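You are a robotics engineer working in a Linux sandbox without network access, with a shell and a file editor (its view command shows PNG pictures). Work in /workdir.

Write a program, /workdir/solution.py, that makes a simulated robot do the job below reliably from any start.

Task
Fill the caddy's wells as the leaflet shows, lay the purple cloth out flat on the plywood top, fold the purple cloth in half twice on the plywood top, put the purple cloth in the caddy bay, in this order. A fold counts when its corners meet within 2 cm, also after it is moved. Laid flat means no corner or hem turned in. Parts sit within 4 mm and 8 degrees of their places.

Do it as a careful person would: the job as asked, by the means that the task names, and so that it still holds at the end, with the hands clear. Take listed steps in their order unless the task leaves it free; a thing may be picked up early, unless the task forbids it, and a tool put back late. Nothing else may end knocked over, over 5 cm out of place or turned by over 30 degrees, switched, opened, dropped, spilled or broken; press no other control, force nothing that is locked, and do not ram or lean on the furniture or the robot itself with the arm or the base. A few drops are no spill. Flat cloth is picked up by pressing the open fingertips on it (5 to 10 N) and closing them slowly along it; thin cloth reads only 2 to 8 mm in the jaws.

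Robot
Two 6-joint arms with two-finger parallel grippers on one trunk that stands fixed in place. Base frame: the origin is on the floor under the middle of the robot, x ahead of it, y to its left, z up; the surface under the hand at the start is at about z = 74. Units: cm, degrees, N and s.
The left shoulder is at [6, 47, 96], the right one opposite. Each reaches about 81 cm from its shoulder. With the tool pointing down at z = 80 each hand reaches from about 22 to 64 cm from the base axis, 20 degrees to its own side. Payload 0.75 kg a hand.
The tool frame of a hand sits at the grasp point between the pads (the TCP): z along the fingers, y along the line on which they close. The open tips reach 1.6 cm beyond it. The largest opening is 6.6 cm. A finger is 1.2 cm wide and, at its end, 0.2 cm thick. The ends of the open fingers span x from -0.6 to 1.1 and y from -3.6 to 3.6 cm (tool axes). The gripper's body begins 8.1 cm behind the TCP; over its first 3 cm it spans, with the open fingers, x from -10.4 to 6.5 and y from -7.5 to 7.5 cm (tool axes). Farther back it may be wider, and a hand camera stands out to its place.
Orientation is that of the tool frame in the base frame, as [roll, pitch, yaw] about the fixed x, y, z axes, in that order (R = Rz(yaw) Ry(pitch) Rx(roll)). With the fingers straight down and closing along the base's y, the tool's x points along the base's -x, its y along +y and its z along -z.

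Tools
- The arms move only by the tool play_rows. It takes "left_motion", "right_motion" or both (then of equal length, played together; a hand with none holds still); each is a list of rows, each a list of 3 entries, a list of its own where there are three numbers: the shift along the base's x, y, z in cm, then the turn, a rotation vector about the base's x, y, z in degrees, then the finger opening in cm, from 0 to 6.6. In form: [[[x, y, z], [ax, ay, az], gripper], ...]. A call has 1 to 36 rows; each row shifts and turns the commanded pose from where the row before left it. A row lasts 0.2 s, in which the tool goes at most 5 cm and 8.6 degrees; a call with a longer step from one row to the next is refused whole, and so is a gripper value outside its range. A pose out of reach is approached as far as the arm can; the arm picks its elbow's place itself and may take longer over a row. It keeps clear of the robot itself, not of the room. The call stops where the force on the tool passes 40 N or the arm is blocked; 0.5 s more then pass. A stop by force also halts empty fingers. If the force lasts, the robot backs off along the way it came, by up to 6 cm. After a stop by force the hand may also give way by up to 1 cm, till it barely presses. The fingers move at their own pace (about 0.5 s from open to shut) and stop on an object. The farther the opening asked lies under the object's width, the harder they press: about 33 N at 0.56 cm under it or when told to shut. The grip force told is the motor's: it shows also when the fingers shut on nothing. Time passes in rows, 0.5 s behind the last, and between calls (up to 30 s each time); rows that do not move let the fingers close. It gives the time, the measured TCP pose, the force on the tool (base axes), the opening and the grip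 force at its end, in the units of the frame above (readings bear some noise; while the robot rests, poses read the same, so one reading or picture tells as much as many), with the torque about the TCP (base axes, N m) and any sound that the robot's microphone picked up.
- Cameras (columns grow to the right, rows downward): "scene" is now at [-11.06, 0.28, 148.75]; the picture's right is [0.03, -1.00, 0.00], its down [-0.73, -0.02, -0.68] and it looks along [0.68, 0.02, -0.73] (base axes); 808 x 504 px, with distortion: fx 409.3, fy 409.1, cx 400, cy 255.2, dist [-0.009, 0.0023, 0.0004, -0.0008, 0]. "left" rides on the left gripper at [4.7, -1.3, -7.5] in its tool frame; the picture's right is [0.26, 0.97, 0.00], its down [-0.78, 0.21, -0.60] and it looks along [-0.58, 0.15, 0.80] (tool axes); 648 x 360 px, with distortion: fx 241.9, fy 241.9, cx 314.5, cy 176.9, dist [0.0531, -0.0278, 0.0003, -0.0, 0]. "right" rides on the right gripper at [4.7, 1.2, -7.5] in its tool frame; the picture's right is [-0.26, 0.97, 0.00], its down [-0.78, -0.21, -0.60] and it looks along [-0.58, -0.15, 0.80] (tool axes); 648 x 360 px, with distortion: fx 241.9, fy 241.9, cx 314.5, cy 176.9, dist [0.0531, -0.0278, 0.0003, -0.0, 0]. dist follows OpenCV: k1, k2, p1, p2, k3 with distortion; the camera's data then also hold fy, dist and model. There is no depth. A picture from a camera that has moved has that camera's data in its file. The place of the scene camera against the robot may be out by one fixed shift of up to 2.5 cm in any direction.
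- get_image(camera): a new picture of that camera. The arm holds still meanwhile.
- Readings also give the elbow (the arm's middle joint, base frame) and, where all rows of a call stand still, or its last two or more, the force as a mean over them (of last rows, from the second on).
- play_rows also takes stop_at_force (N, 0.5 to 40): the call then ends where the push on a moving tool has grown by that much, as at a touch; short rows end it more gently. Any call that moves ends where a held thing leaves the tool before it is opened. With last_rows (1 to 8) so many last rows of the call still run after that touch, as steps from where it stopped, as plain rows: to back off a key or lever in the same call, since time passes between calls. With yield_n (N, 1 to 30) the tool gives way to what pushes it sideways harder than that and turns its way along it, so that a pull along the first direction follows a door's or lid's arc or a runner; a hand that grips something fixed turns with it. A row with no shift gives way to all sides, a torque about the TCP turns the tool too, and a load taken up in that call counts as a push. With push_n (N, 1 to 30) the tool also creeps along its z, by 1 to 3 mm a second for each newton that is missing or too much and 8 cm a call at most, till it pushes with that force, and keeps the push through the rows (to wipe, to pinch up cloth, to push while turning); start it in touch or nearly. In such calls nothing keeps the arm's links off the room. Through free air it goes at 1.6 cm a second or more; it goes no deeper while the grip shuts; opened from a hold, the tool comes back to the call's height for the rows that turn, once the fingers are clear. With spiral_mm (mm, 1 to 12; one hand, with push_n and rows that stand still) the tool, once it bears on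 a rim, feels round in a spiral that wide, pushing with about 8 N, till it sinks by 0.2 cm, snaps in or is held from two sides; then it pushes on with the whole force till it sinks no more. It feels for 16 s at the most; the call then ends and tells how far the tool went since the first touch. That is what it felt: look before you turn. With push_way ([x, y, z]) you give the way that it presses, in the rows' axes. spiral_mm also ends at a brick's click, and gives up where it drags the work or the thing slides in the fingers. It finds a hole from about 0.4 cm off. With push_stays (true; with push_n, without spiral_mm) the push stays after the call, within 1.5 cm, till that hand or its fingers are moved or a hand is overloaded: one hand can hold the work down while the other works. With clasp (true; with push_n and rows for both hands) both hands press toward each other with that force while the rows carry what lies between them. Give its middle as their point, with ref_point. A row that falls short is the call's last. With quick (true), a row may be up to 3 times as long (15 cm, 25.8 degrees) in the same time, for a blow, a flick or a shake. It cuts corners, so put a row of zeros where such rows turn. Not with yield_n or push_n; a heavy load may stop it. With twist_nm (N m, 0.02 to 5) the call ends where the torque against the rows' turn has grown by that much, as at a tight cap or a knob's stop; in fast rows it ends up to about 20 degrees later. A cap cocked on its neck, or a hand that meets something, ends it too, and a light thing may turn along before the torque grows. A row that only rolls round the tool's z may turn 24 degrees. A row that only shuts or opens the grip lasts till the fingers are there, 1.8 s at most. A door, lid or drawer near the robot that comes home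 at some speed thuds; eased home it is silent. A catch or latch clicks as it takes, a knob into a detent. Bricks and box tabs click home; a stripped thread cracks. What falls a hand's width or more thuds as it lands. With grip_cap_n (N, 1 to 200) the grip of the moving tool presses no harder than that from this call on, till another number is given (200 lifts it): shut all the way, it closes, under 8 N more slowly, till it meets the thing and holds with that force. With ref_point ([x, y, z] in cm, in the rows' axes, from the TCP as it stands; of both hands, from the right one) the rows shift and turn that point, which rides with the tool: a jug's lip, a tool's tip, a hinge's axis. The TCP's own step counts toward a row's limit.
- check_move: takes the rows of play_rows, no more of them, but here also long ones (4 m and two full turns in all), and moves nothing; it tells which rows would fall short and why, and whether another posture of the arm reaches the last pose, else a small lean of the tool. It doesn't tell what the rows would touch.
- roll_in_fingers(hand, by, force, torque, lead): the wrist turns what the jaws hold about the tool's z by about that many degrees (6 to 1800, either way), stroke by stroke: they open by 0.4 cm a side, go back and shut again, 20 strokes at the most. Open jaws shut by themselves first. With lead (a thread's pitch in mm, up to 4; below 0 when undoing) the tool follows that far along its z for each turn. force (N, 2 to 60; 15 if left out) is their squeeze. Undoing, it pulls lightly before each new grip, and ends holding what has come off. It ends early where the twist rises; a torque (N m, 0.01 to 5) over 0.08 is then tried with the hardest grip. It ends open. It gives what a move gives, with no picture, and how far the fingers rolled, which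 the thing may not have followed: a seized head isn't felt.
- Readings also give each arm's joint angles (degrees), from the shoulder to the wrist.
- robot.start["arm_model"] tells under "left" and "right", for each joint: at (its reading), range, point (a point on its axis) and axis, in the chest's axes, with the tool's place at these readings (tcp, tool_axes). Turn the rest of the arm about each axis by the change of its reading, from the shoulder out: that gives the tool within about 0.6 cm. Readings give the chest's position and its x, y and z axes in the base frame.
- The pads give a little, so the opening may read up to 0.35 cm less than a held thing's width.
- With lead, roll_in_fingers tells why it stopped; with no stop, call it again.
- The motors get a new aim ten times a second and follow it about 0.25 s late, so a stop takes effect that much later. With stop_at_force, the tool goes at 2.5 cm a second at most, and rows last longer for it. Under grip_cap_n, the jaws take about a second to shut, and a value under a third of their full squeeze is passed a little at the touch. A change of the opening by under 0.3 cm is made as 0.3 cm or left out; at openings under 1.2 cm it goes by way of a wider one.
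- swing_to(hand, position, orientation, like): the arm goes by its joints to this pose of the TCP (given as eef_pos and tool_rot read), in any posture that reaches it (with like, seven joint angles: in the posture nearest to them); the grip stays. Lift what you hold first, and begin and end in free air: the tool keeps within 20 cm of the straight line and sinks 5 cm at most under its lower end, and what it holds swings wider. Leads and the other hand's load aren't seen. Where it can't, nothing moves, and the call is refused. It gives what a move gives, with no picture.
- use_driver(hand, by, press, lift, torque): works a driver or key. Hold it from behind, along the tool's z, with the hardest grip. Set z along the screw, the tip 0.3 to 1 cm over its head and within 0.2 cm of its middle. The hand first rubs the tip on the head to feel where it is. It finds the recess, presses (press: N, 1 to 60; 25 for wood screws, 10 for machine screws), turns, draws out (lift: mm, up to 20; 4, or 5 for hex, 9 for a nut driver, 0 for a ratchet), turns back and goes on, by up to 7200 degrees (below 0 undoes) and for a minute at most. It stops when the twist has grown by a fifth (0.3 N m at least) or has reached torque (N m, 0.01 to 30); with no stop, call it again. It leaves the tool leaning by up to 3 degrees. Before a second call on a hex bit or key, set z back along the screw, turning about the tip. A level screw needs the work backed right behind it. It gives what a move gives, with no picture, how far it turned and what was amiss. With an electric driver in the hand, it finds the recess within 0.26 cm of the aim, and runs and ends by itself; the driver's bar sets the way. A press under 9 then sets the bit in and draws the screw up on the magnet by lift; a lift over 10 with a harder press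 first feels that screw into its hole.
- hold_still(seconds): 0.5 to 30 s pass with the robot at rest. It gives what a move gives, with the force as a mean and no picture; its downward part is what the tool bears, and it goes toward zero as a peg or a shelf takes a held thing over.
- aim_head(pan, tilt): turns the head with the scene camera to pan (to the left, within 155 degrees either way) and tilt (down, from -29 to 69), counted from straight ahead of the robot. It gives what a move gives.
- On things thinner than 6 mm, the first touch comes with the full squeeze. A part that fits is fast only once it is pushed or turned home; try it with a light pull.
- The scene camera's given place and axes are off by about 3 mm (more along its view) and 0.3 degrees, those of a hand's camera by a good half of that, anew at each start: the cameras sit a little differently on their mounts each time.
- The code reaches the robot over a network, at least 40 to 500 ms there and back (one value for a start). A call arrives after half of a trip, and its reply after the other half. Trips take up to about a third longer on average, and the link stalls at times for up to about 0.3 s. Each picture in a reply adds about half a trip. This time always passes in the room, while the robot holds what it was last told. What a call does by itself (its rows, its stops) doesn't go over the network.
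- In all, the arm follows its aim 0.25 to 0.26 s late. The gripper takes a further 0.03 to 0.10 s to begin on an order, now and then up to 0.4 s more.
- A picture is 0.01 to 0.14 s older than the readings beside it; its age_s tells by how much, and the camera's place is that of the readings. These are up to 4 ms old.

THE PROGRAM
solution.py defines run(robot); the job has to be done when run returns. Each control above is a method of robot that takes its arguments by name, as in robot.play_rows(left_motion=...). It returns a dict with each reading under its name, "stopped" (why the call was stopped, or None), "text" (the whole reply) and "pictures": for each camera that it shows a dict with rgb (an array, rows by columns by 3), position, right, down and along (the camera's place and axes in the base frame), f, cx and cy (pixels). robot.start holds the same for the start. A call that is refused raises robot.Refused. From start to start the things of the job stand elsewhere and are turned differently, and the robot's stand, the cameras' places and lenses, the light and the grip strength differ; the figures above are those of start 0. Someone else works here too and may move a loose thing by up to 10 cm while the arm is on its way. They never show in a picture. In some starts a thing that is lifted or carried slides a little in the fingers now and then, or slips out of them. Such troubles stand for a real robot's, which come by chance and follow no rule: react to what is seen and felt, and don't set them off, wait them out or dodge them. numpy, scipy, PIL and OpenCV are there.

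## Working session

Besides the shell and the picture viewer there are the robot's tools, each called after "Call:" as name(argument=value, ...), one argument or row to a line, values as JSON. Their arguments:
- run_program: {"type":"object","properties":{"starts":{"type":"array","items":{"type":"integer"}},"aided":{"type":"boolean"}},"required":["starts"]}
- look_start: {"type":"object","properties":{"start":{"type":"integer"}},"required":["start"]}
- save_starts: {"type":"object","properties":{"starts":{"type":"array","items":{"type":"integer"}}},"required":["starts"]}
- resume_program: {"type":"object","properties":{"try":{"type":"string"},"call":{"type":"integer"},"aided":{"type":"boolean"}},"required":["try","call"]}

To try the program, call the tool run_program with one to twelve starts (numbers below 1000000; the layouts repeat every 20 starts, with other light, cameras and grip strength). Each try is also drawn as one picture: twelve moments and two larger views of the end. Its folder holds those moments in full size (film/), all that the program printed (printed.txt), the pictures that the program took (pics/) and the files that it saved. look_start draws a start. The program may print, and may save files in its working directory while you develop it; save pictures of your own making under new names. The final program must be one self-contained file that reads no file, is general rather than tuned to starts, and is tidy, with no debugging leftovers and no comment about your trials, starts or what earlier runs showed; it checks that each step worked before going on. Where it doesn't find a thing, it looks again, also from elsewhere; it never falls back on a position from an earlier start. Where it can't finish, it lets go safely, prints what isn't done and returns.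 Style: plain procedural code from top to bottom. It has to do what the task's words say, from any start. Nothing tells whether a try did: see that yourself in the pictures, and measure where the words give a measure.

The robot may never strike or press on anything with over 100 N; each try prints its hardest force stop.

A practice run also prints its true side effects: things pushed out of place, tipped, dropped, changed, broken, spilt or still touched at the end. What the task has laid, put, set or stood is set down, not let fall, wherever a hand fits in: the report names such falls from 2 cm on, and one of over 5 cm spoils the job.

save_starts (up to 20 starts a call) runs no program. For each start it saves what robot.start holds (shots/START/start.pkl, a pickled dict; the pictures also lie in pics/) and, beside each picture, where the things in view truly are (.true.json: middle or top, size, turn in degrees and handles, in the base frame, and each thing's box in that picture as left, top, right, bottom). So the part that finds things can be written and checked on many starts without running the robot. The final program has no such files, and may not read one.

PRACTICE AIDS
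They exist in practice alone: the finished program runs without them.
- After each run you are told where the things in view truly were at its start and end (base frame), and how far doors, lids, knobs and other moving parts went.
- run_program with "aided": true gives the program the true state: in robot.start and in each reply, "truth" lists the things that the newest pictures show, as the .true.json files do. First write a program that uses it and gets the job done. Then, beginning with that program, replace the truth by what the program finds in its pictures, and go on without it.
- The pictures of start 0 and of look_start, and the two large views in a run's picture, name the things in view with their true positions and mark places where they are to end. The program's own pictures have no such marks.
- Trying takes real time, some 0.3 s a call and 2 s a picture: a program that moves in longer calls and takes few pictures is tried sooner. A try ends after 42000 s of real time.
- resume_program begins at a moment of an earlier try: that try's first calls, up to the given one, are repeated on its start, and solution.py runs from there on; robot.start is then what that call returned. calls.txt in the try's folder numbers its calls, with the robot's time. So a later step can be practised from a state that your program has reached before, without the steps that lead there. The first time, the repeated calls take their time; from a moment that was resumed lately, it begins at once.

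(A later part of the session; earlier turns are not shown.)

View /workdir/tmp/b.png

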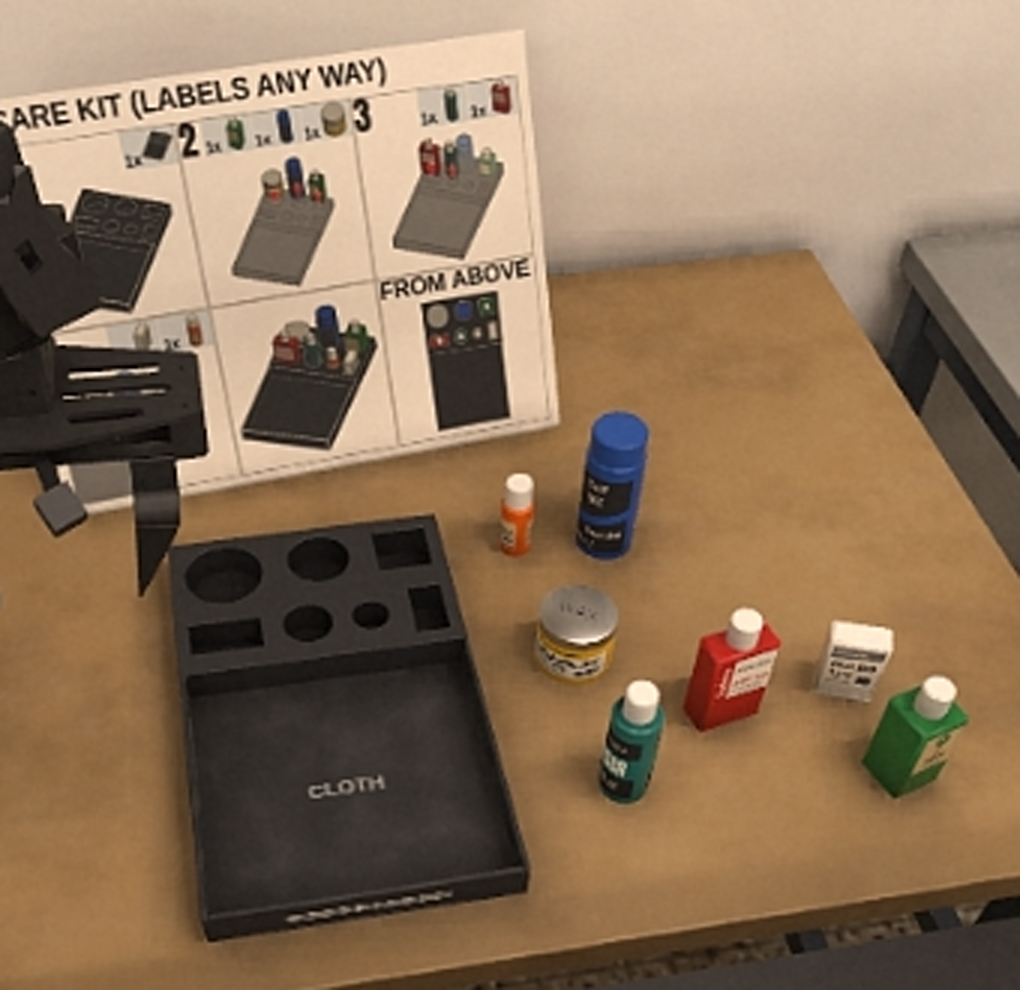

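```bash
cd /workdir; cat > lib0.py <<'E'
import json,pickle,numpy as np,cv2
def load(i):
    s=pickle.load(open(f'/workdir/shots/{i}/start.pkl','rb'))
    T={}
    for c in ('left','right','scene'):
        d=json.load(open(f'/workdir/shots/{i}/pics/000_{c}.true.json'))
        for t in d['things']: T[t['name']]=t
    return s,T
def proj(p,P):
    P=np.atleast_2d(np.asarray(P,float))-np.asarray(p['position'])
    x=P@np.asarray(p['right']);y=P@np.asarray(p['down']);z=P@np.asarray(p['along'])
    x=x/z;y=y/z;k1,k2,p1,p2,k3=p['dist'];r2=x*x+y*y
    g=1+k1*r2+k2*r2*r2+k3*r2**3
    xd=x*g+2*p1*x*y+p2*(r2+2*x*x);yd=y*g+p1*(r2+2*y*y)+2*p2*x*y
    return np.stack([p['f']*xd+p['cx'],p['fy']*yd+p['cy']],-1)
def ortho(p,x0,x1,y0,y1,z,res):
    xs=np.arange(x1,x0,-res);ys=np.arange(y1,y0,-res)
    X,Y=np.meshgrid(xs,ys,indexing='ij')
    uv=proj(p,np.stack([X.ravel(),Y.ravel(),np.full(X.size,z)],-1)).astype(np.float32)
    return cv2.remap(p['rgb'],uv[:,0].reshape(X.shape),uv[:,1].reshape(X.shape),cv2.INTER_CUBIC)
E
python3 -c "
from lib0 import *
ims=[]
for i in range(20):
    s,T=load(i);b=T['caddy bay']['top']
    o=ortho(s['pictures']['scene'],b[0]-13,b[0]+27,b[1]-14,b[1]+14,77,0.1)
    o=(255*(o/255.)**0.5).astype(np.uint8)
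    ims.append(o[:400,:280])
cv2.imwrite('tmp/a.png',np.vstack([np.hstack(ims[k:k+7]+[ims[0]*0]*(7-len(ims[k:k+7]))) for k in (0,7,14)])[:,:,::-1])
"
```

```text
(no output)
```

View /workdir/tmp/a.png

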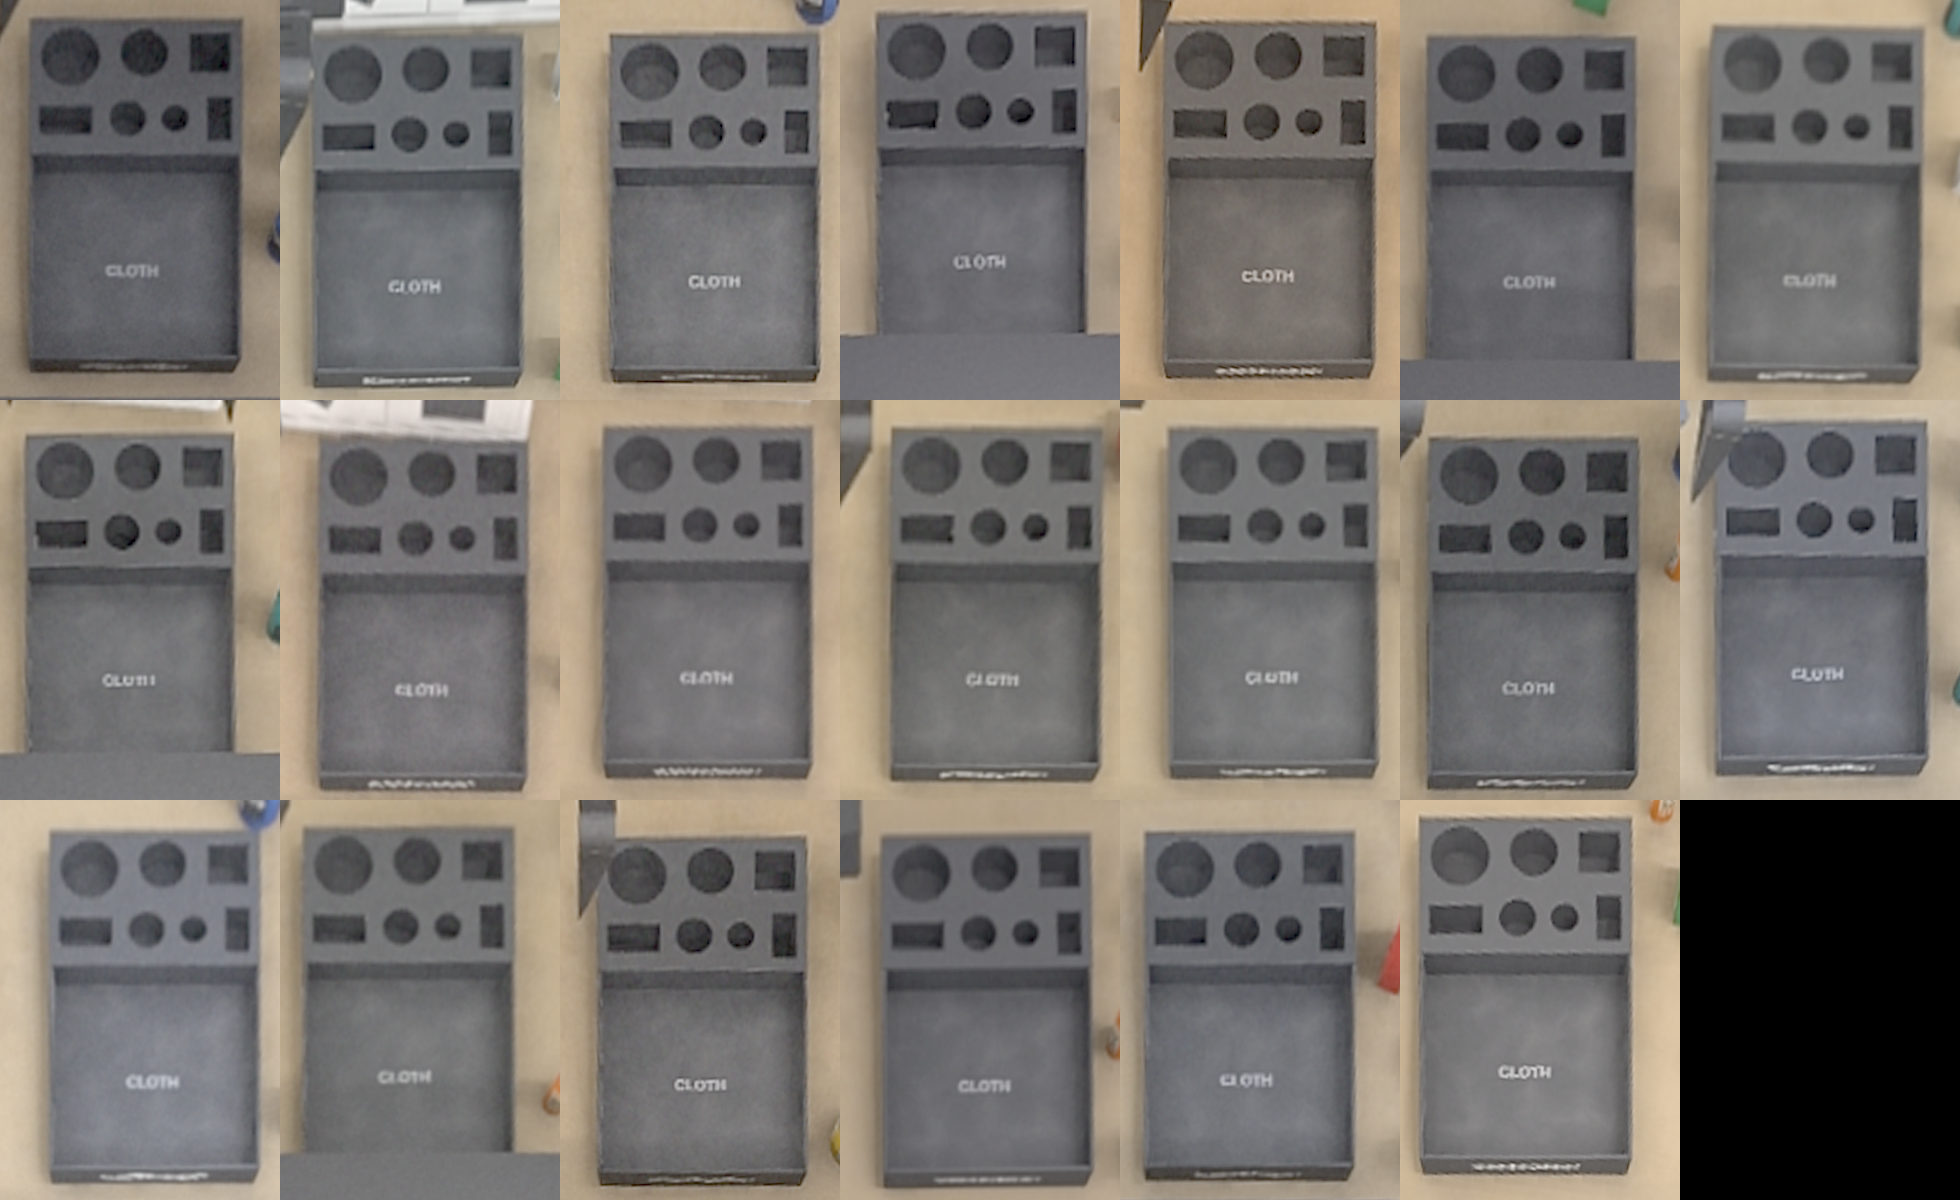

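```bash
cd /workdir; cat > solution.py <<'E'
import numpy as np, pickle
from scipy.spatial.transform import Rotation as Rot
def pose(r,h):
    return np.array(r[h+'_eef_pos']), Rot.from_euler('xyz',r[h+'_tool_rot'],degrees=True)
def toolR(az,tilt,roll=0):
    return Rot.from_euler('z',az,degrees=True)*Rot.from_euler('y',-tilt,degrees=True)*Rot.from_matrix(np.diag([-1.,1,-1]))*Rot.from_euler('z',roll,degrees=True)
def run(robot):
    last=[robot.start]
    def go(h,p,R,g=6.6,**k):
        p0,R0=pose(last[0],h)
        d=np.array(p)-p0; w=(R*R0.inv()).as_rotvec(degrees=True)
        n=int(max(np.linalg.norm(d)/4,np.linalg.norm(w)/8))+1
        r=robot.play_rows(**{h+'_motion':[[list(d/n),list(w/n),g]]*n},**k)
        last[0]=r
        p1,R1=pose(r,h)
        print(h,'to',np.round(p,2),'err',np.round(p1-p,2),np.round((R1*R.inv()).as_rotvec(degrees=True),1),'t',r['t'],r['stopped'],list(r.get('pictures',{})),r[h+'_contact_force'],r[h+'_joint angles'])
        return r
    print([m for m in dir(robot) if not m.startswith('_')])
    r=go('left',[35,40,105],toolR(0,0))
    print(r['text']); print({k:v for k,v in r.items() if k not in('text','pictures')})
    for i in range(3):
        r=robot.play_rows(left_motion=[[[0,0,0],[0,0,0],6.6]]); print('zero',r['t'],pose(r,'left')[0])
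    for i in range(6):
        r=robot.play_rows(left_motion=[[[0.1,0,0],[0,0,0],6.6]]); print('0.1x',r['t'],pose(r,'left')[0])
    for i in range(6):
        r=robot.play_rows(left_motion=[[[0,0,0.1],[0,0,0],6.6]]); print('0.1z',r['t'],pose(r,'left')[0])
    last[0]=r
    r=robot.get_image(camera='scene'); print(r['text']); print(r.keys())
    print(robot.check_move(right_motion=[[[40,40,0],[0,0,0],6.6]])['text'])
    go('right',[45,-10,100],toolR(0,15)); robot.get_image(camera='right')
    go('right',[52,-10,98],toolR(0,25)); robot.get_image(camera='right')
    go('right',[50,-10,90],toolR(0,0)); robot.get_image(camera='right')
    go('right',[50,-10,84],toolR(0,0)); robot.get_image(camera='right')
    go('right',[50,-10,84],toolR(0,35)); robot.get_image(camera='right');robot.get_image(camera='scene')
    go('right',[50,-10,100],toolR(0,0))
    go('right',[40,-40,100],toolR(0,0))
    go('left',[42,28,92],toolR(0,-20)); robot.get_image(camera='left')
    go('left',[46,28,82],toolR(0,0))
    go('left',[46,28,76],toolR(0,0),stop_at_force=6)
    r=go('left',[46,28,76],toolR(0,0),0); print(r['text'])
    go('left',[46,28,112],toolR(0,0),0)
    r=robot.get_image(camera='scene'); print(r.get('truth'))
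    go('right',[35,-10,105],toolR(70,45)); robot.get_image(camera='right')
E
```

```text
(no output)
```

Call:
run_program(
  starts=[0],
  aided=true,
)

```text
start 0: the program ran to its end; ended at 42 s after 40 calls; force stops 0; side effects: ck cloth is still touched; picture: runs/002_start0/film.png
truly, at the start (base frame, cm): wax tin middle [55.3, -43.1, 76.4], turned 98.0 degrees; pocket lube can middle [37.5, -25.8, 79.6], turned -174.0 degrees; tyre sealant bottle middle [45.8, -27.6, 78.6], turned 15.0 degrees; chrome polish bottle middle [60.4, -29.5, 78.9], turned -147.0 degrees; visor spray bottle middle [39.7, -39.2, 79.0], turned 44.0 degrees; touch-up paint bottle middle [24.1, -35.3, 77.4], turned 37.0 degrees; spare bulb case middle [54.1, -33.9, 76.9], turned -157.0 degrees; purple cloth middle [45.9, 27.6, 75.6], its own corners [[41.9, 27.5, 74.1], [43.1, 16.3, 74.1], [39.7, 25.5, 74.1], [56.3, 39.9, 74.6]], 29% lying open; plywood top top [56.0, 0.0, 74.0], turned -90.0 degrees; caddy bay top [34.6, -10.0, 74.4], turned -90.0 degrees; care kit caddy middle [41.0, -10.0, 75.5], turned -90.0 degrees
truly, at the end (base frame, cm): wax tin middle [55.3, -43.1, 76.4], turned 98.0 degrees; pocket lube can middle [37.5, -25.8, 79.6], turned -174.0 degrees; tyre sealant bottle middle [45.8, -27.6, 78.6], turned 15.0 degrees; chrome polish bottle middle [60.4, -29.5, 78.9], turned -147.0 degrees; visor spray bottle middle [39.7, -39.2, 79.0], turned 44.0 degrees; touch-up paint bottle middle [24.1, -35.3, 77.4], turned 37.0 degrees; spare bulb case middle [54.1, -33.9, 76.9], turned -157.0 degrees; purple cloth middle [45.2, 28.6, 106.1], its own corners [[43.4, 31.2, 95.4], [42.8, 24.1, 97.5], [39.5, 25.7, 108.4], [51.6, 32.7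, 97.6]], 13% lying open; plywood top top [56.0, 0.0, 74.0], turned -90.0 degrees; caddy bay top [34.6, -10.0, 74.4], turned -90.0 degrees; care kit caddy middle [41.0, -10.0, 75.5], turned -90.0 degrees
ft_opening: 1.06
left_gripper_force: 5.8
left_joint angles: [25.8, 36.1, 0.0, 97.5, -0.1, 46.3, 25.8]
left_elbow: [26.31, 37.22, 116.69]
right_eef_pos: [40.27, -39.7, 100.24]
right_tool_rot: [179.3, -0.3, 179.6]
right_contact_force: [8.0, 2.3, 0.0]
right_ft_torque: [-0.04, -0.17, -0.04]
right_opening: 6.59
right_gripper_force: 0.0
right_joint angles: [11.6, -0.5, 0.0, 101.8, 0.8, 78.9, 11.8]
right_elbow: [11.59, -45.91, 126.09]
left joints allow a turn about the tool's z of: [200.0, -150.0]
chest position: [-0.01, -0.0, 96.01]
chest axes: [[1.0, 0.0, 0.0001], [0.0, 1.0, 0.0001], [-0.0001, -0.0001, 1.0]]
head pan, tilt: [1.7, 47.2]
left to [ 46  28 112] err [ 0.19  0.01 -0.85] [ 0.6  0.7 -0.2] t 38.4 None [] [-15.1, 6.9, -10.8] [25.4, 20.7, 0.0, 51.6, -0.3, 108.6, 25.1]
[{'name': 'wax tin', 'centre': [55.3, -43.1, 76.4], 'size': [5.7, 5.7, 4.8], 'yaw': 98.0, 'tilt': 0, 'foot_top_z': [74.0, 78.8]}, {'name': 'pocket lube can', 'centre': [37.5, -25.8, 79.6], 'size': [4.5, 4.5, 11.2], 'yaw': -174.0, 'tilt': 0, 'foot_top_z': [74.0, 85.2]}, {'name': 'tyre sealant bottle', 'centre': [45.8, -27.6, 78.6], 'size': [3.8, 3.8, 9.2], 'yaw': 15.0, 'tilt': 0, 'foot_top_z': [74.0, 83.2]}, {'name': 'chrome polish bottle', 'centre': [60.4, -29.5, 78.9], 'size': [5.0, 2.6, 9.8], 'yaw': -147.0, 'tilt': 0, 'foot_top_z': [74.0, 83.8]}, {'name': 'visor spray bottle', 'centre': [39.7, -39.2, 79.0], 'size': [3.4, 3.4, 10.0], 'yaw': 44.0, 'tilt': 0, 'foot_top_z': [74.0, 84.0]}, {'name': 'touch-up paint bottle', 'centre': [24.1, -35.3, 77.4], 'size': [2.5, 2.5, 6.8], 'yaw': 37.0, 'tilt': 0, 'foot_top_z':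 [74.0, 80.8]}, {'name': 'spare bulb case', 'centre': [54.1, -33.9, 76.9], 'size': [2.2, 4.2, 5.8], 'yaw': -157.0, 'tilt': 0, 'foot_top_z': [74.0, 79.8]}, {'name': 'purple cloth', 'centre': [45.2, 28.6, 106.1], 'corners': [[49.7, 24.5, 106.5], [51.4, 35.4, 101.1], [39.7, 31.1, 97.8], [38.8, 24.4, 101.6]], 'top_z': 113.6, 'own_corners': [[43.3, 31.2, 95.4], [42.8, 24.0, 97.5], [39.4, 25.7, 108.4], [51.6, 32.8, 97.6]], 'lies_open': 0.13}, {'name': 'plywood top', 'top': [56.0, 0.0, 74.0], 'size': [128.0, 70.0], 'yaw': -90.0}, {'name': 'caddy bay', 'top': [34.6, -10.0, 74.4], 'size': [19.6, 19.2], 'yaw': -90.0}, {'name': 'care kit caddy', 'centre': [41.0, -10.0, 75.5], 'size': [20.8, 33.2, 3.0], 'yaw': -90.0, 'tilt': 0, 'foot_top_z': [74.0, 77.0]}]
right to [ 35 -10 105] err [-0.38 -0.49 -0.18] [-0.2  0.6  0.5] t 41.5 None [] [-6.5, -7.3, -1.6] [44.0, -3.1, 0.0, 107.0, 30.5, 38.8, -43.9]
```

```bash
cd /workdir; ls
```

```text
lib0.py
pics
runs
shots
solution.py
start0
tmp
```

```bash
cd /workdir/runs; ls . 002_start0 002_start0/*/; cut -c1-400 002_start0/printed.txt | grep -v "^\[{" | head -120; head -20 002_start0/calls.txt | cut -c1-200
```

```text
.:
002_start0

002_start0:
calls.txt
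film
film.png
pics
printed.txt
solution.py

002_start0/film/:
00_0s.png
01_6s.png
02_11s.png
03_11s.png
04_15s.png
05_21s.png
06_24s.png
07_30s.png
08_36s.png
09_36s.png
10_39s.png
11_42s.png

002_start0/pics/:
000_left.json
000_left.png
000_right.json
000_right.png
000_scene.json
000_scene.png
019_scene.json
019_scene.png
022_right.json
022_right.png
024_right.json
024_right.png
026_right.json
026_right.png
029_right.json
029_right.png
031_right.json
031_right.png
032_scene.json
032_scene.png
037_left.json
037_left.png
043_scene.json
043_scene.png
045_right.json
045_right.png
['Refused', 'start']
left to [ 35  40 105] err [ 0.3  -0.17  0.3 ] [-0.5  0.4  0. ] t 2.4 None [] [11.2, -1.5, 3.0] [13.3, -10.7, 0.0, 103.2, 0.6, 87.8, 13.3]
t: 2.4
left_eef_pos: [35.3, 39.83, 105.3]
left_tool_rot: [-179.5, -0.4, -180.0]
left_contact_force: [11.2, -1.5, 3.0]
left_ft_torque: [0.03, -0.29, 0.0]
left_opening: 6.59
left_gripper_force: 0.0
left_joint angles: [13.3, -10.7, 0.0, 103.2, 0.6, 87.8, 13.3]
left_elbow: [6.3, 46.9, 126.6]
right_eef_pos: [42.4, -28.29, 101.73]
right_tool_rot: [-179.6, -0.8, -179.8]
right_contact_force: [-0.4, -0.2, 0.0]
right_ft_torque: [-0.07, 0.04, 0.02]
right_opening: 6.59
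right_gripper_force: 0.1
right_joint angles: [27.2, 10.6, 0.0, 84.6, 0.0, 85.8, 27.0]
right_elbow: [16.09, -41.8, 124.41]
left joints allow a turn about the tool's z of: [180.0, -160.0]
chest position: [-0.0, 0.01, 96.01]
chest axes: [[1.0, 0.0, 0.0], [0.0, 1.0, 0.0], [0.0, 0.0, 1.0]]
head pan, tilt: [1.7, 47.2]
{'stopped': None, 't': 2.4, 'left_eef_pos': [35.3, 39.83, 105.3], 'left_tool_rot': [-179.5, -0.4, -180.0], 'left_contact_force': [11.2, -1.5, 3.0], 'left_ft_torque': [0.03, -0.29, 0.0], 'left_opening': 6.59, 'left_gripper_force': 0.0, 'left_joint angles': [13.3, -10.7, 0.0, 103.2, 0.6, 87.8, 13.3], 'left_elbow': [6.3, 46.9, 126.6], 'right_eef_pos': [42.4, -28.29, 101.73], 'right_tool_rot': [-179.6
zero 3.3 [ 35.2   39.84 105.3 ]
zero 4.1 [ 35.19  39.84 105.29]
zero 5.0 [ 35.18  39.84 105.28]
0.1x 5.8 [ 35.17  39.87 105.28]
0.1x 6.7 [ 35.18  39.9  105.28]
0.1x 7.5 [ 35.18  39.91 105.28]
0.1x 8.4 [ 35.19  39.91 105.3 ]
0.1x 9.2 [ 35.22  39.95 105.35]
0.1x 10.1 [ 35.32  39.96 105.4 ]
0.1z 10.9 [ 35.32  39.98 105.49]
0.1z 11.8 [ 35.33  39.99 105.6 ]
0.1z 12.6 [ 35.34  40.02 105.7 ]
0.1z 13.5 [ 35.3   40.03 105.72]
0.1z 14.3 [ 35.25  40.01 105.78]
0.1z 15.2 [ 35.28  40.03 105.9 ]
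taken
dict_keys(['stopped', 'text', 'taken', 'truth', 'pictures'])
right hand would fall short: row 1 (row 1: the arm is stretched; short by 42.5 cm and 0.0 degrees; no clear posture reaches the last pose from here)
right to [ 45 -10 100] err [-0.37 -0.33 -0.26] [-0.3  0.3  0.5] t 17.2 None [] [-10.4, -12.1, -4.0] [47.6, 29.0, 0.0, 61.5, -11.1, 79.8, 48.0]
right to [ 52 -10  98] err [ 0.06 -0.2  -0.08] [-0.2  0.2 -0.6] t 18.5 None [] [-12.7, -12.2, -3.5] [44.4, 36.9, 0.0, 53.8, -18.3, 72.2, 47.9]
right to [ 50 -10  90] err [-0.02  0.28  0.22] [-0.  -0.7 -0.2] t 20.1 None [] [-18.0, -15.8, -2.0] [40.4, 52.9, 0.0, 35.5, -0.4, 91.1, 40.6]
right to [ 50 -10  84] err [0.28 0.06 0.49] [ 0.6 -0.5 -0.2] t 21.4 None [] [1.3, 2.0, 4.7] [39.9, 54.1, 0.0, 44.1, 0.2, 81.1, 40.1]
right to [ 50 -10  84] err [-0.37 -0.2  -1.98] [-1.   1.7 -0.2] t 23.2 None [] [11.1, 14.3, -7.3] [48.6, 40.9, 0.0, 81.6, -39.2, 41.9, 74.6]
right to [ 50 -10 100] err [ 0.01  0.11 -1.19] [ 0.1 -5.5 -0.1] t 25.6 None [] [-10.1, -8.1, -2.9] [41.3, 54.0, 0.0, 16.8, -3.6, 105.0, 40.3]
right to [ 40 -40 100] err [0.43 0.31 0.25] [ 0.6  0.1 -0.4] t 28.2 None [] [11.9, 2.6, 0.7] [11.6, -0.3, 0.0, 101.5, 0.7, 78.8, 11.9]
left to [42 28 92] err [-0.07  0.16 -0.19] [ 0.2 -0.2  0.1] t 29.8 None [] [-12.6, 5.3, -1.7] [23.9, 25.6, 0.0, 83.6, 7.8, 89.1, 22.6]
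left to [46 28 82] err [ 0.14 -0.13  0.47] [-0.4 -0.   0.1] t 31.3 None [] [2.4, -1.3, 3.7] [25.3, 28.8, 0.0, 95.7, 0.5, 55.4, 25.1]
left to [46 28 76] err [ 0.1  -0.03  0.17] [-0.3 -0.5 -0.2] t 34.5 None [] [2.4, -0.5, 7.3] [25.3, 36.0, 0.0, 97.5, 0.1, 46.0, 25.0]
left to [46 28 76] err [-0.19 -0.2   0.03] [ 0.  -0.1  0.1] t 36.0 None [] [-4.9, 1.8, 9.7] [25.8, 36.1, 0.0, 97.5, -0.1, 46.3, 25.8]
t: 36.0
left_eef_pos: [45.81, 27.8, 76.03]
left_tool_rot: [-180.0, 0.1, -179.9]
left_contact_force: [-4.9, 1.8, 9.7]
left_ft_torque: [-0.01, 0.05, 0.02]
left_opening: 1.06
left_gripper_force: 5.8
left_joint angles: [25.8, 36.1, 0.0, 97.5, -0.1, 46.3, 25.8]
left_elbow: [26.31, 37.22, 116.69]
right_eef_pos: [40.27, -39.7, 100.24]
right_tool_rot: [179.3, -0.3, 179.6]
right_contact_force: [8.0, 2.3, 0.0]
right_ft_torque: [-0.04, -0.17, -0.04]
right_opening: 6.59
right_gripper_force: 0.0
right_joint angles: [11.6, -0.5, 0.0, 101.8, 0.8, 78.9, 11.8]
right_elbow: [11.59, -45.91, 126.09]
left joints allow a turn about the tool's z of: [200.0, -150.0]
chest position: [-0.01, -0.0, 96.01]
chest axes: [[1.0, 0.0, 0.0001], [0.0, 1.0, 0.0001], [-0.0001, -0.0001, 1.0]]
head pan, tilt: [1.7, 47.2]
left to [ 46  28 112] err [ 0.19  0.01 -0.85] [ 0.6  0.7 -0.2] t 38.4 None [] [-15.1, 6.9, -10.8] [25.4, 20.7, 0.0, 51.6, -0.3, 108.6, 25.1]
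right to [ 35 -10 105] err [-0.38 -0.49 -0.18] [-0.2  0.6  0.5] t 41.5 None [] [-6.5, -7.3, -1.6] [44.0, -3.1, 0.0, 107.0, 30.5, 38.8, -43.9]
1 2.4 s play_rows
2 3.3 s play_rows
3 4.1 s play_rows
4 5.0 s play_rows
5 5.8 s play_rows
6 6.7 s play_rows
7 7.5 s play_rows
8 8.4 s play_rows
9 9.2 s play_rows
10 10.1 s play_rows
11 10.9 s play_rows
12 11.8 s play_rows
13 12.6 s play_rows
14 13.5 s play_rows
15 14.3 s play_rows
16 15.2 s play_rows
17 15.3 s get_image
18 15.5 s check_move
19 17.2 s play_rows
20 17.3 s get_image
```

View /workdir/runs/002_start0/film.png

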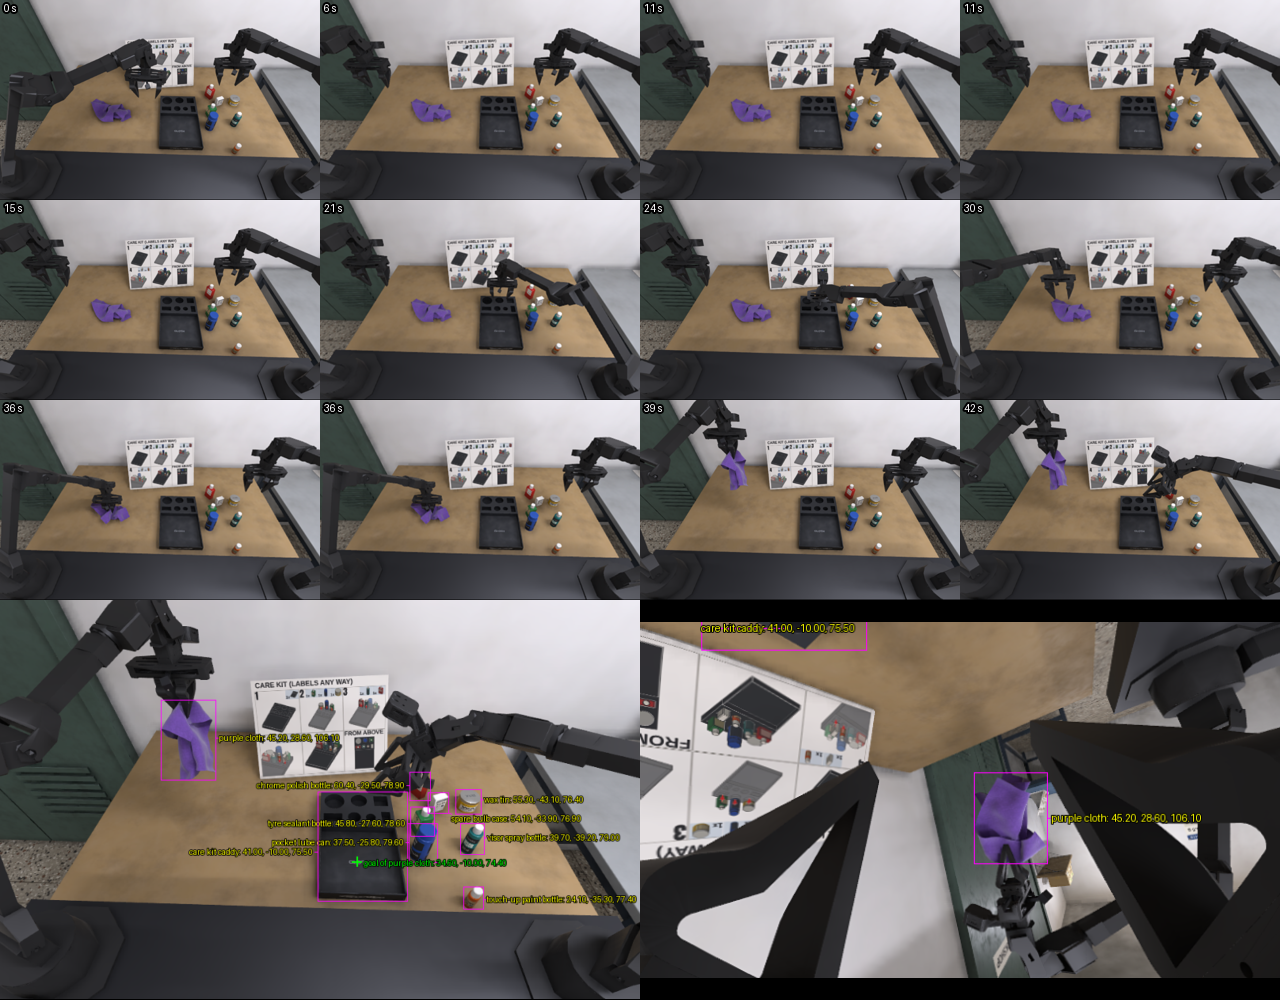

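```bash
cd /workdir; cat > mont.py <<'E'
import sys,cv2,numpy as np
# usage: mont.py out cols scale files...
out,cols,sc=sys.argv[1],int(sys.argv[2]),float(sys.argv[3])
ims=[]
for f in sys.argv[4:]:
    crop=None
    if '@' in f: f,c=f.split('@'); crop=list(map(int,c.split(',')))
    im=cv2.imread(f)
    if crop: im=im[crop[1]:crop[3],crop[0]:crop[2]]
    im=cv2.resize(im,None,fx=sc,fy=sc,interpolation=cv2.INTER_CUBIC if sc>1 else cv2.INTER_AREA)
    cv2.putText(im,f.split('/')[-1][:-4],(3,12),0,0.42,(0,255,255),1)
    ims.append(im)
H=max(i.shape[0] for i in ims);W=max(i.shape[1] for i in ims)
ims=[np.pad(i,((0,H-i.shape[0]),(0,W-i.shape[1]),(0,0))) for i in ims]
while len(ims)%cols: ims.append(ims[0]*0)
cv2.imwrite(out,np.vstack([np.hstack(ims[k:k+cols]) for k in range(0,len(ims),cols)]))
E
P=runs/002_start0/pics; python3 mont.py tmp/a.png 2 1.2 $P/022_right.png $P/024_right.png $P/026_right.png $P/029_right.png $P/031_right.png $P/037_left.png; ls -la --time-style=full-iso $P | head -30
```

```text
total 5028
drwxr-xr-x 2 agent agent   4096 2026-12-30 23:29:08.025182107 +0000 .
drwxr-xr-x 4 agent agent   4096 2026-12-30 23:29:45.587680020 +0000 ..
-rw-r--r-- 1 agent agent    270 1970-01-01 00:00:00.000000000 +0000 000_left.json
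-rw-r--r-- 1 agent agent 339602 1970-01-01 00:00:00.000000000 +0000 000_left.png
-rw-r--r-- 1 agent agent    275 1970-01-01 00:00:00.000000000 +0000 000_right.json
-rw-r--r-- 1 agent agent 322006 1970-01-01 00:00:00.000000000 +0000 000_right.png
-rw-r--r-- 1 agent agent    274 1970-01-01 00:00:00.000000000 +0000 000_scene.json
-rw-r--r-- 1 agent agent 528152 1970-01-01 00:00:00.000000000 +0000 000_scene.png
-rw-r--r-- 1 agent agent    273 1970-01-01 00:00:00.000000000 +0000 019_scene.json
-rw-r--r-- 1 agent agent 531846 1970-01-01 00:00:00.000000000 +0000 019_scene.png
-rw-r--r-- 1 agent agent    272 1970-01-01 00:00:00.000000000 +0000 022_right.json
-rw-r--r-- 1 agent agent 332872 1970-01-01 00:00:00.000000000 +0000 022_right.png
-rw-r--r-- 1 agent agent    270 1970-01-01 00:00:00.000000000 +0000 024_right.json
-rw-r--r-- 1 agent agent 336437 1970-01-01 00:00:00.000000000 +0000 024_right.png
-rw-r--r-- 1 agent agent    270 1970-01-01 00:00:00.000000000 +0000 026_right.json
-rw-r--r-- 1 agent agent 325570 1970-01-01 00:00:00.000000000 +0000 026_right.png
-rw-r--r-- 1 agent agent    270 1970-01-01 00:00:00.000000000 +0000 029_right.json
-rw-r--r-- 1 agent agent 313430 1970-01-01 00:00:00.000000000 +0000 029_right.png
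-rw-r--r-- 1 agent agent    272 1970-01-01 00:00:00.000000000 +0000 031_right.json
-rw-r--r-- 1 agent agent 323150 1970-01-01 00:00:00.000000000 +0000 031_right.png
-rw-r--r-- 1 agent agent    273 1970-01-01 00:00:00.000000000 +0000 032_scene.json
-rw-r--r-- 1 agent agent 524207 1970-01-01 00:00:00.000000000 +0000 032_scene.png
-rw-r--r-- 1 agent agent    271 1970-01-01 00:00:00.000000000 +0000 037_left.json
-rw-r--r-- 1 agent agent 327384 1970-01-01 00:00:00.000000000 +0000 037_left.png
-rw-r--r-- 1 agent agent    273 1970-01-01 00:00:00.000000000 +0000 043_scene.json
-rw-r--r-- 1 agent agent 532103 1970-01-01 00:00:00.000000000 +0000 043_scene.png
-rw-r--r-- 1 agent agent    269 1970-01-01 00:00:00.000000000 +0000 045_right.json
-rw-r--r-- 1 agent agent 333501 1970-01-01 00:00:00.000000000 +0000 045_right.png
```

View /workdir/tmp/a.png

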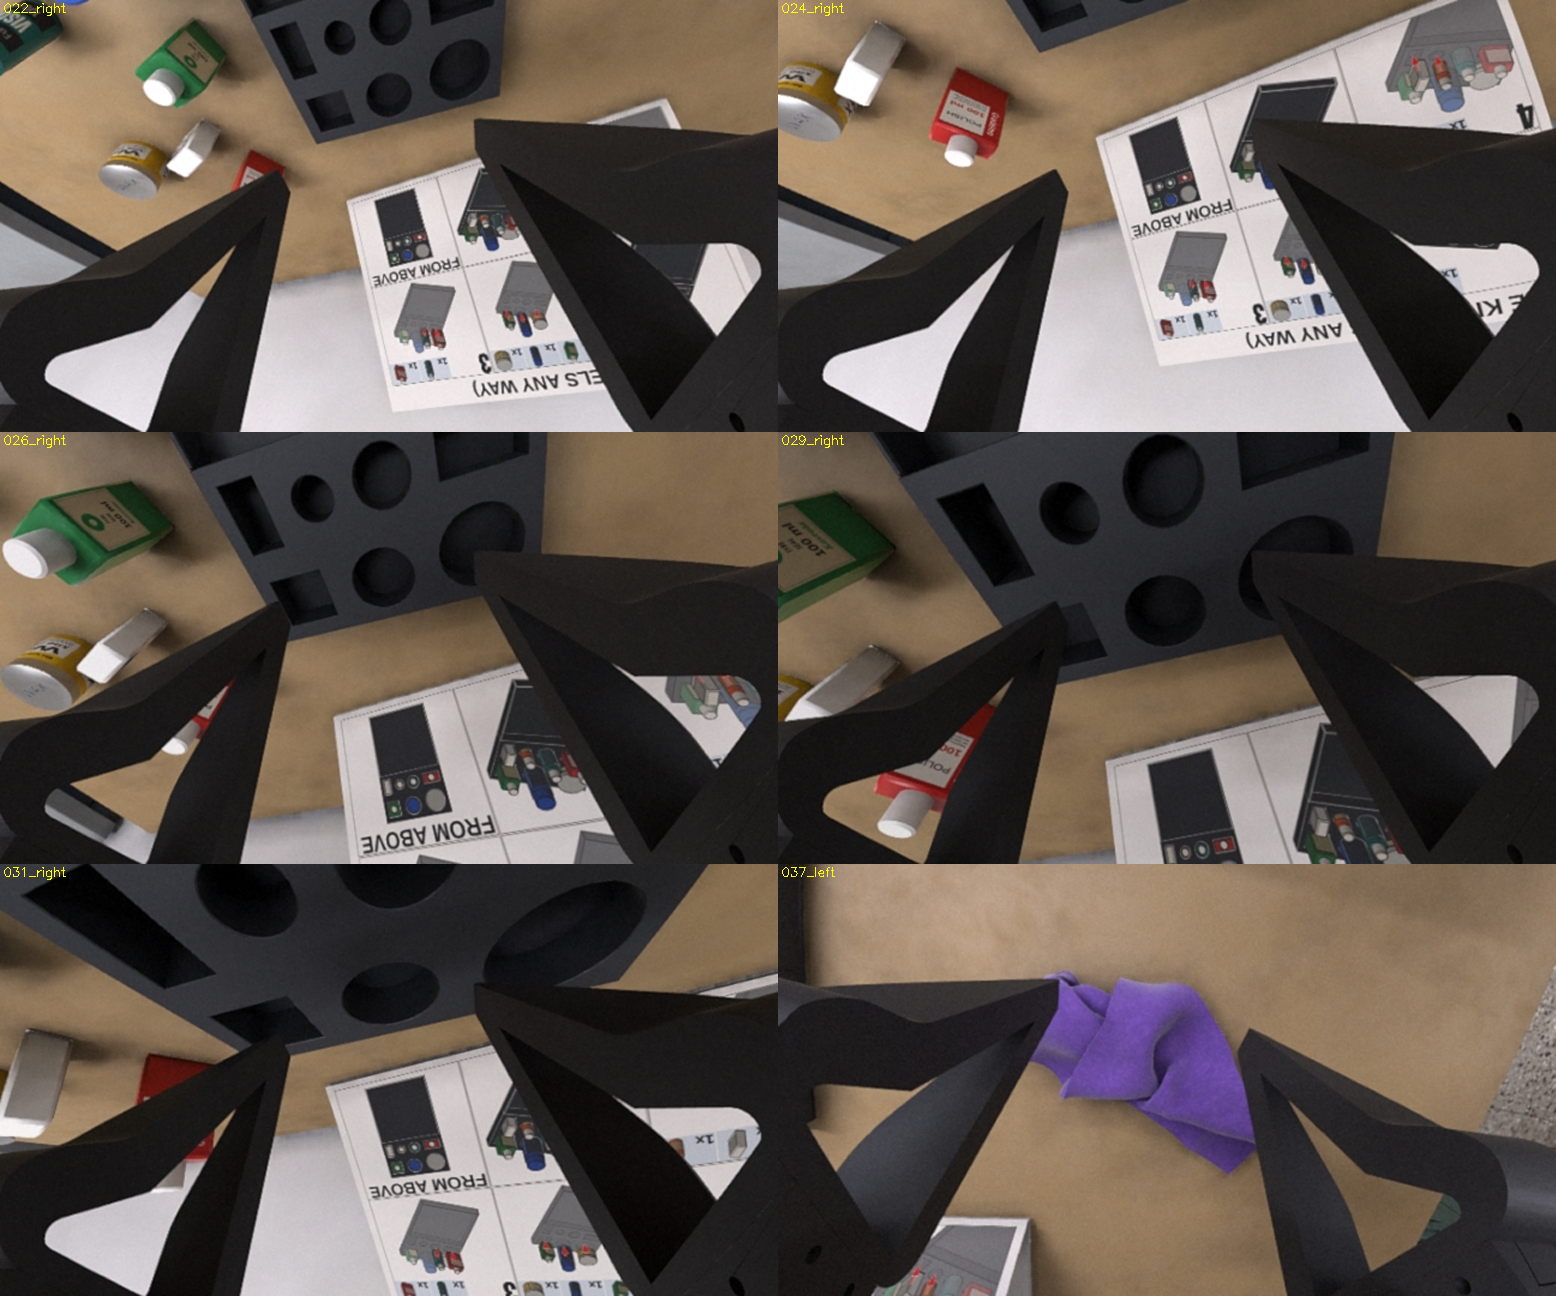

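```bash
cd /workdir; cat > solution.py <<'E'
import numpy as np, pickle, time, os
from scipy.spatial.transform import Rotation as Rot
def pose(r,h):
    return np.array(r[h+'_eef_pos']), Rot.from_euler('xyz',r[h+'_tool_rot'],degrees=True)
def toolR(az,tilt,roll=0):
    return Rot.from_euler('z',az,degrees=True)*Rot.from_euler('y',-tilt,degrees=True)*Rot.from_matrix(np.diag([-1.,1,-1]))*Rot.from_euler('z',roll,degrees=True)
def run(robot):
    last=[robot.start]; T0=time.time()
    print('start',T0,os.getcwd(),os.cpu_count())
    def go(h,p,R,g=6.6,**k):
        p0,R0=pose(last[0],h)
        d=np.array(p)-p0; w=(R*R0.inv()).as_rotvec(degrees=True)
        n=int(max(np.linalg.norm(d)/4.5,np.linalg.norm(w)/8))+1
        r=robot.play_rows(**{h+'_motion':[[list(d/n),list(w/n),g]]*n},**k)
        last[0]=r
        p1,R1=pose(r,h)
        print(h,'to',np.round(p,2),'err',np.round(p1-p,2),'t',r['t'],'real',round(time.time()-T0,1),r['stopped'],r[h+'_contact_force'],r[h+'_opening'])
        return r
    def pic(c):
        r=robot.get_image(camera=c); print('pic',c,'real',round(time.time()-T0,1)); return r
    go('left',[30,62,105],toolR(0,0))
    go('right',[30,-62,105],toolR(0,0))
    r=pic('scene')
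    c=[t for t in r['truth'] if t['name']=='purple cloth'][0]
    k=min(c['own_corners'],key=lambda a:-np.hypot(a[0]-c['centre'][0],a[1]-c['centre'][1]))
    k=np.array(k); u=np.array(c['centre'])-k;u[2]=0;u/=np.linalg.norm(u)
    k=k+u*1.0
    az=(np.degrees(np.arctan2(u[1],u[0]))+90)%180-90
    go('left',[k[0],k[1],85],toolR(az,0),4); pic('left')
    go('left',[k[0],k[1],75.3],toolR(az,0),4)
    go('left',[k[0],k[1],75.3],toolR(az,0),0)
    go('left',[40,30,116],toolR(0,20),0)
    r=pic('scene'); print([t for t in r['truth'] if t['name']=='purple cloth'])
    pic('left')
E
```

```text
(no output)
```

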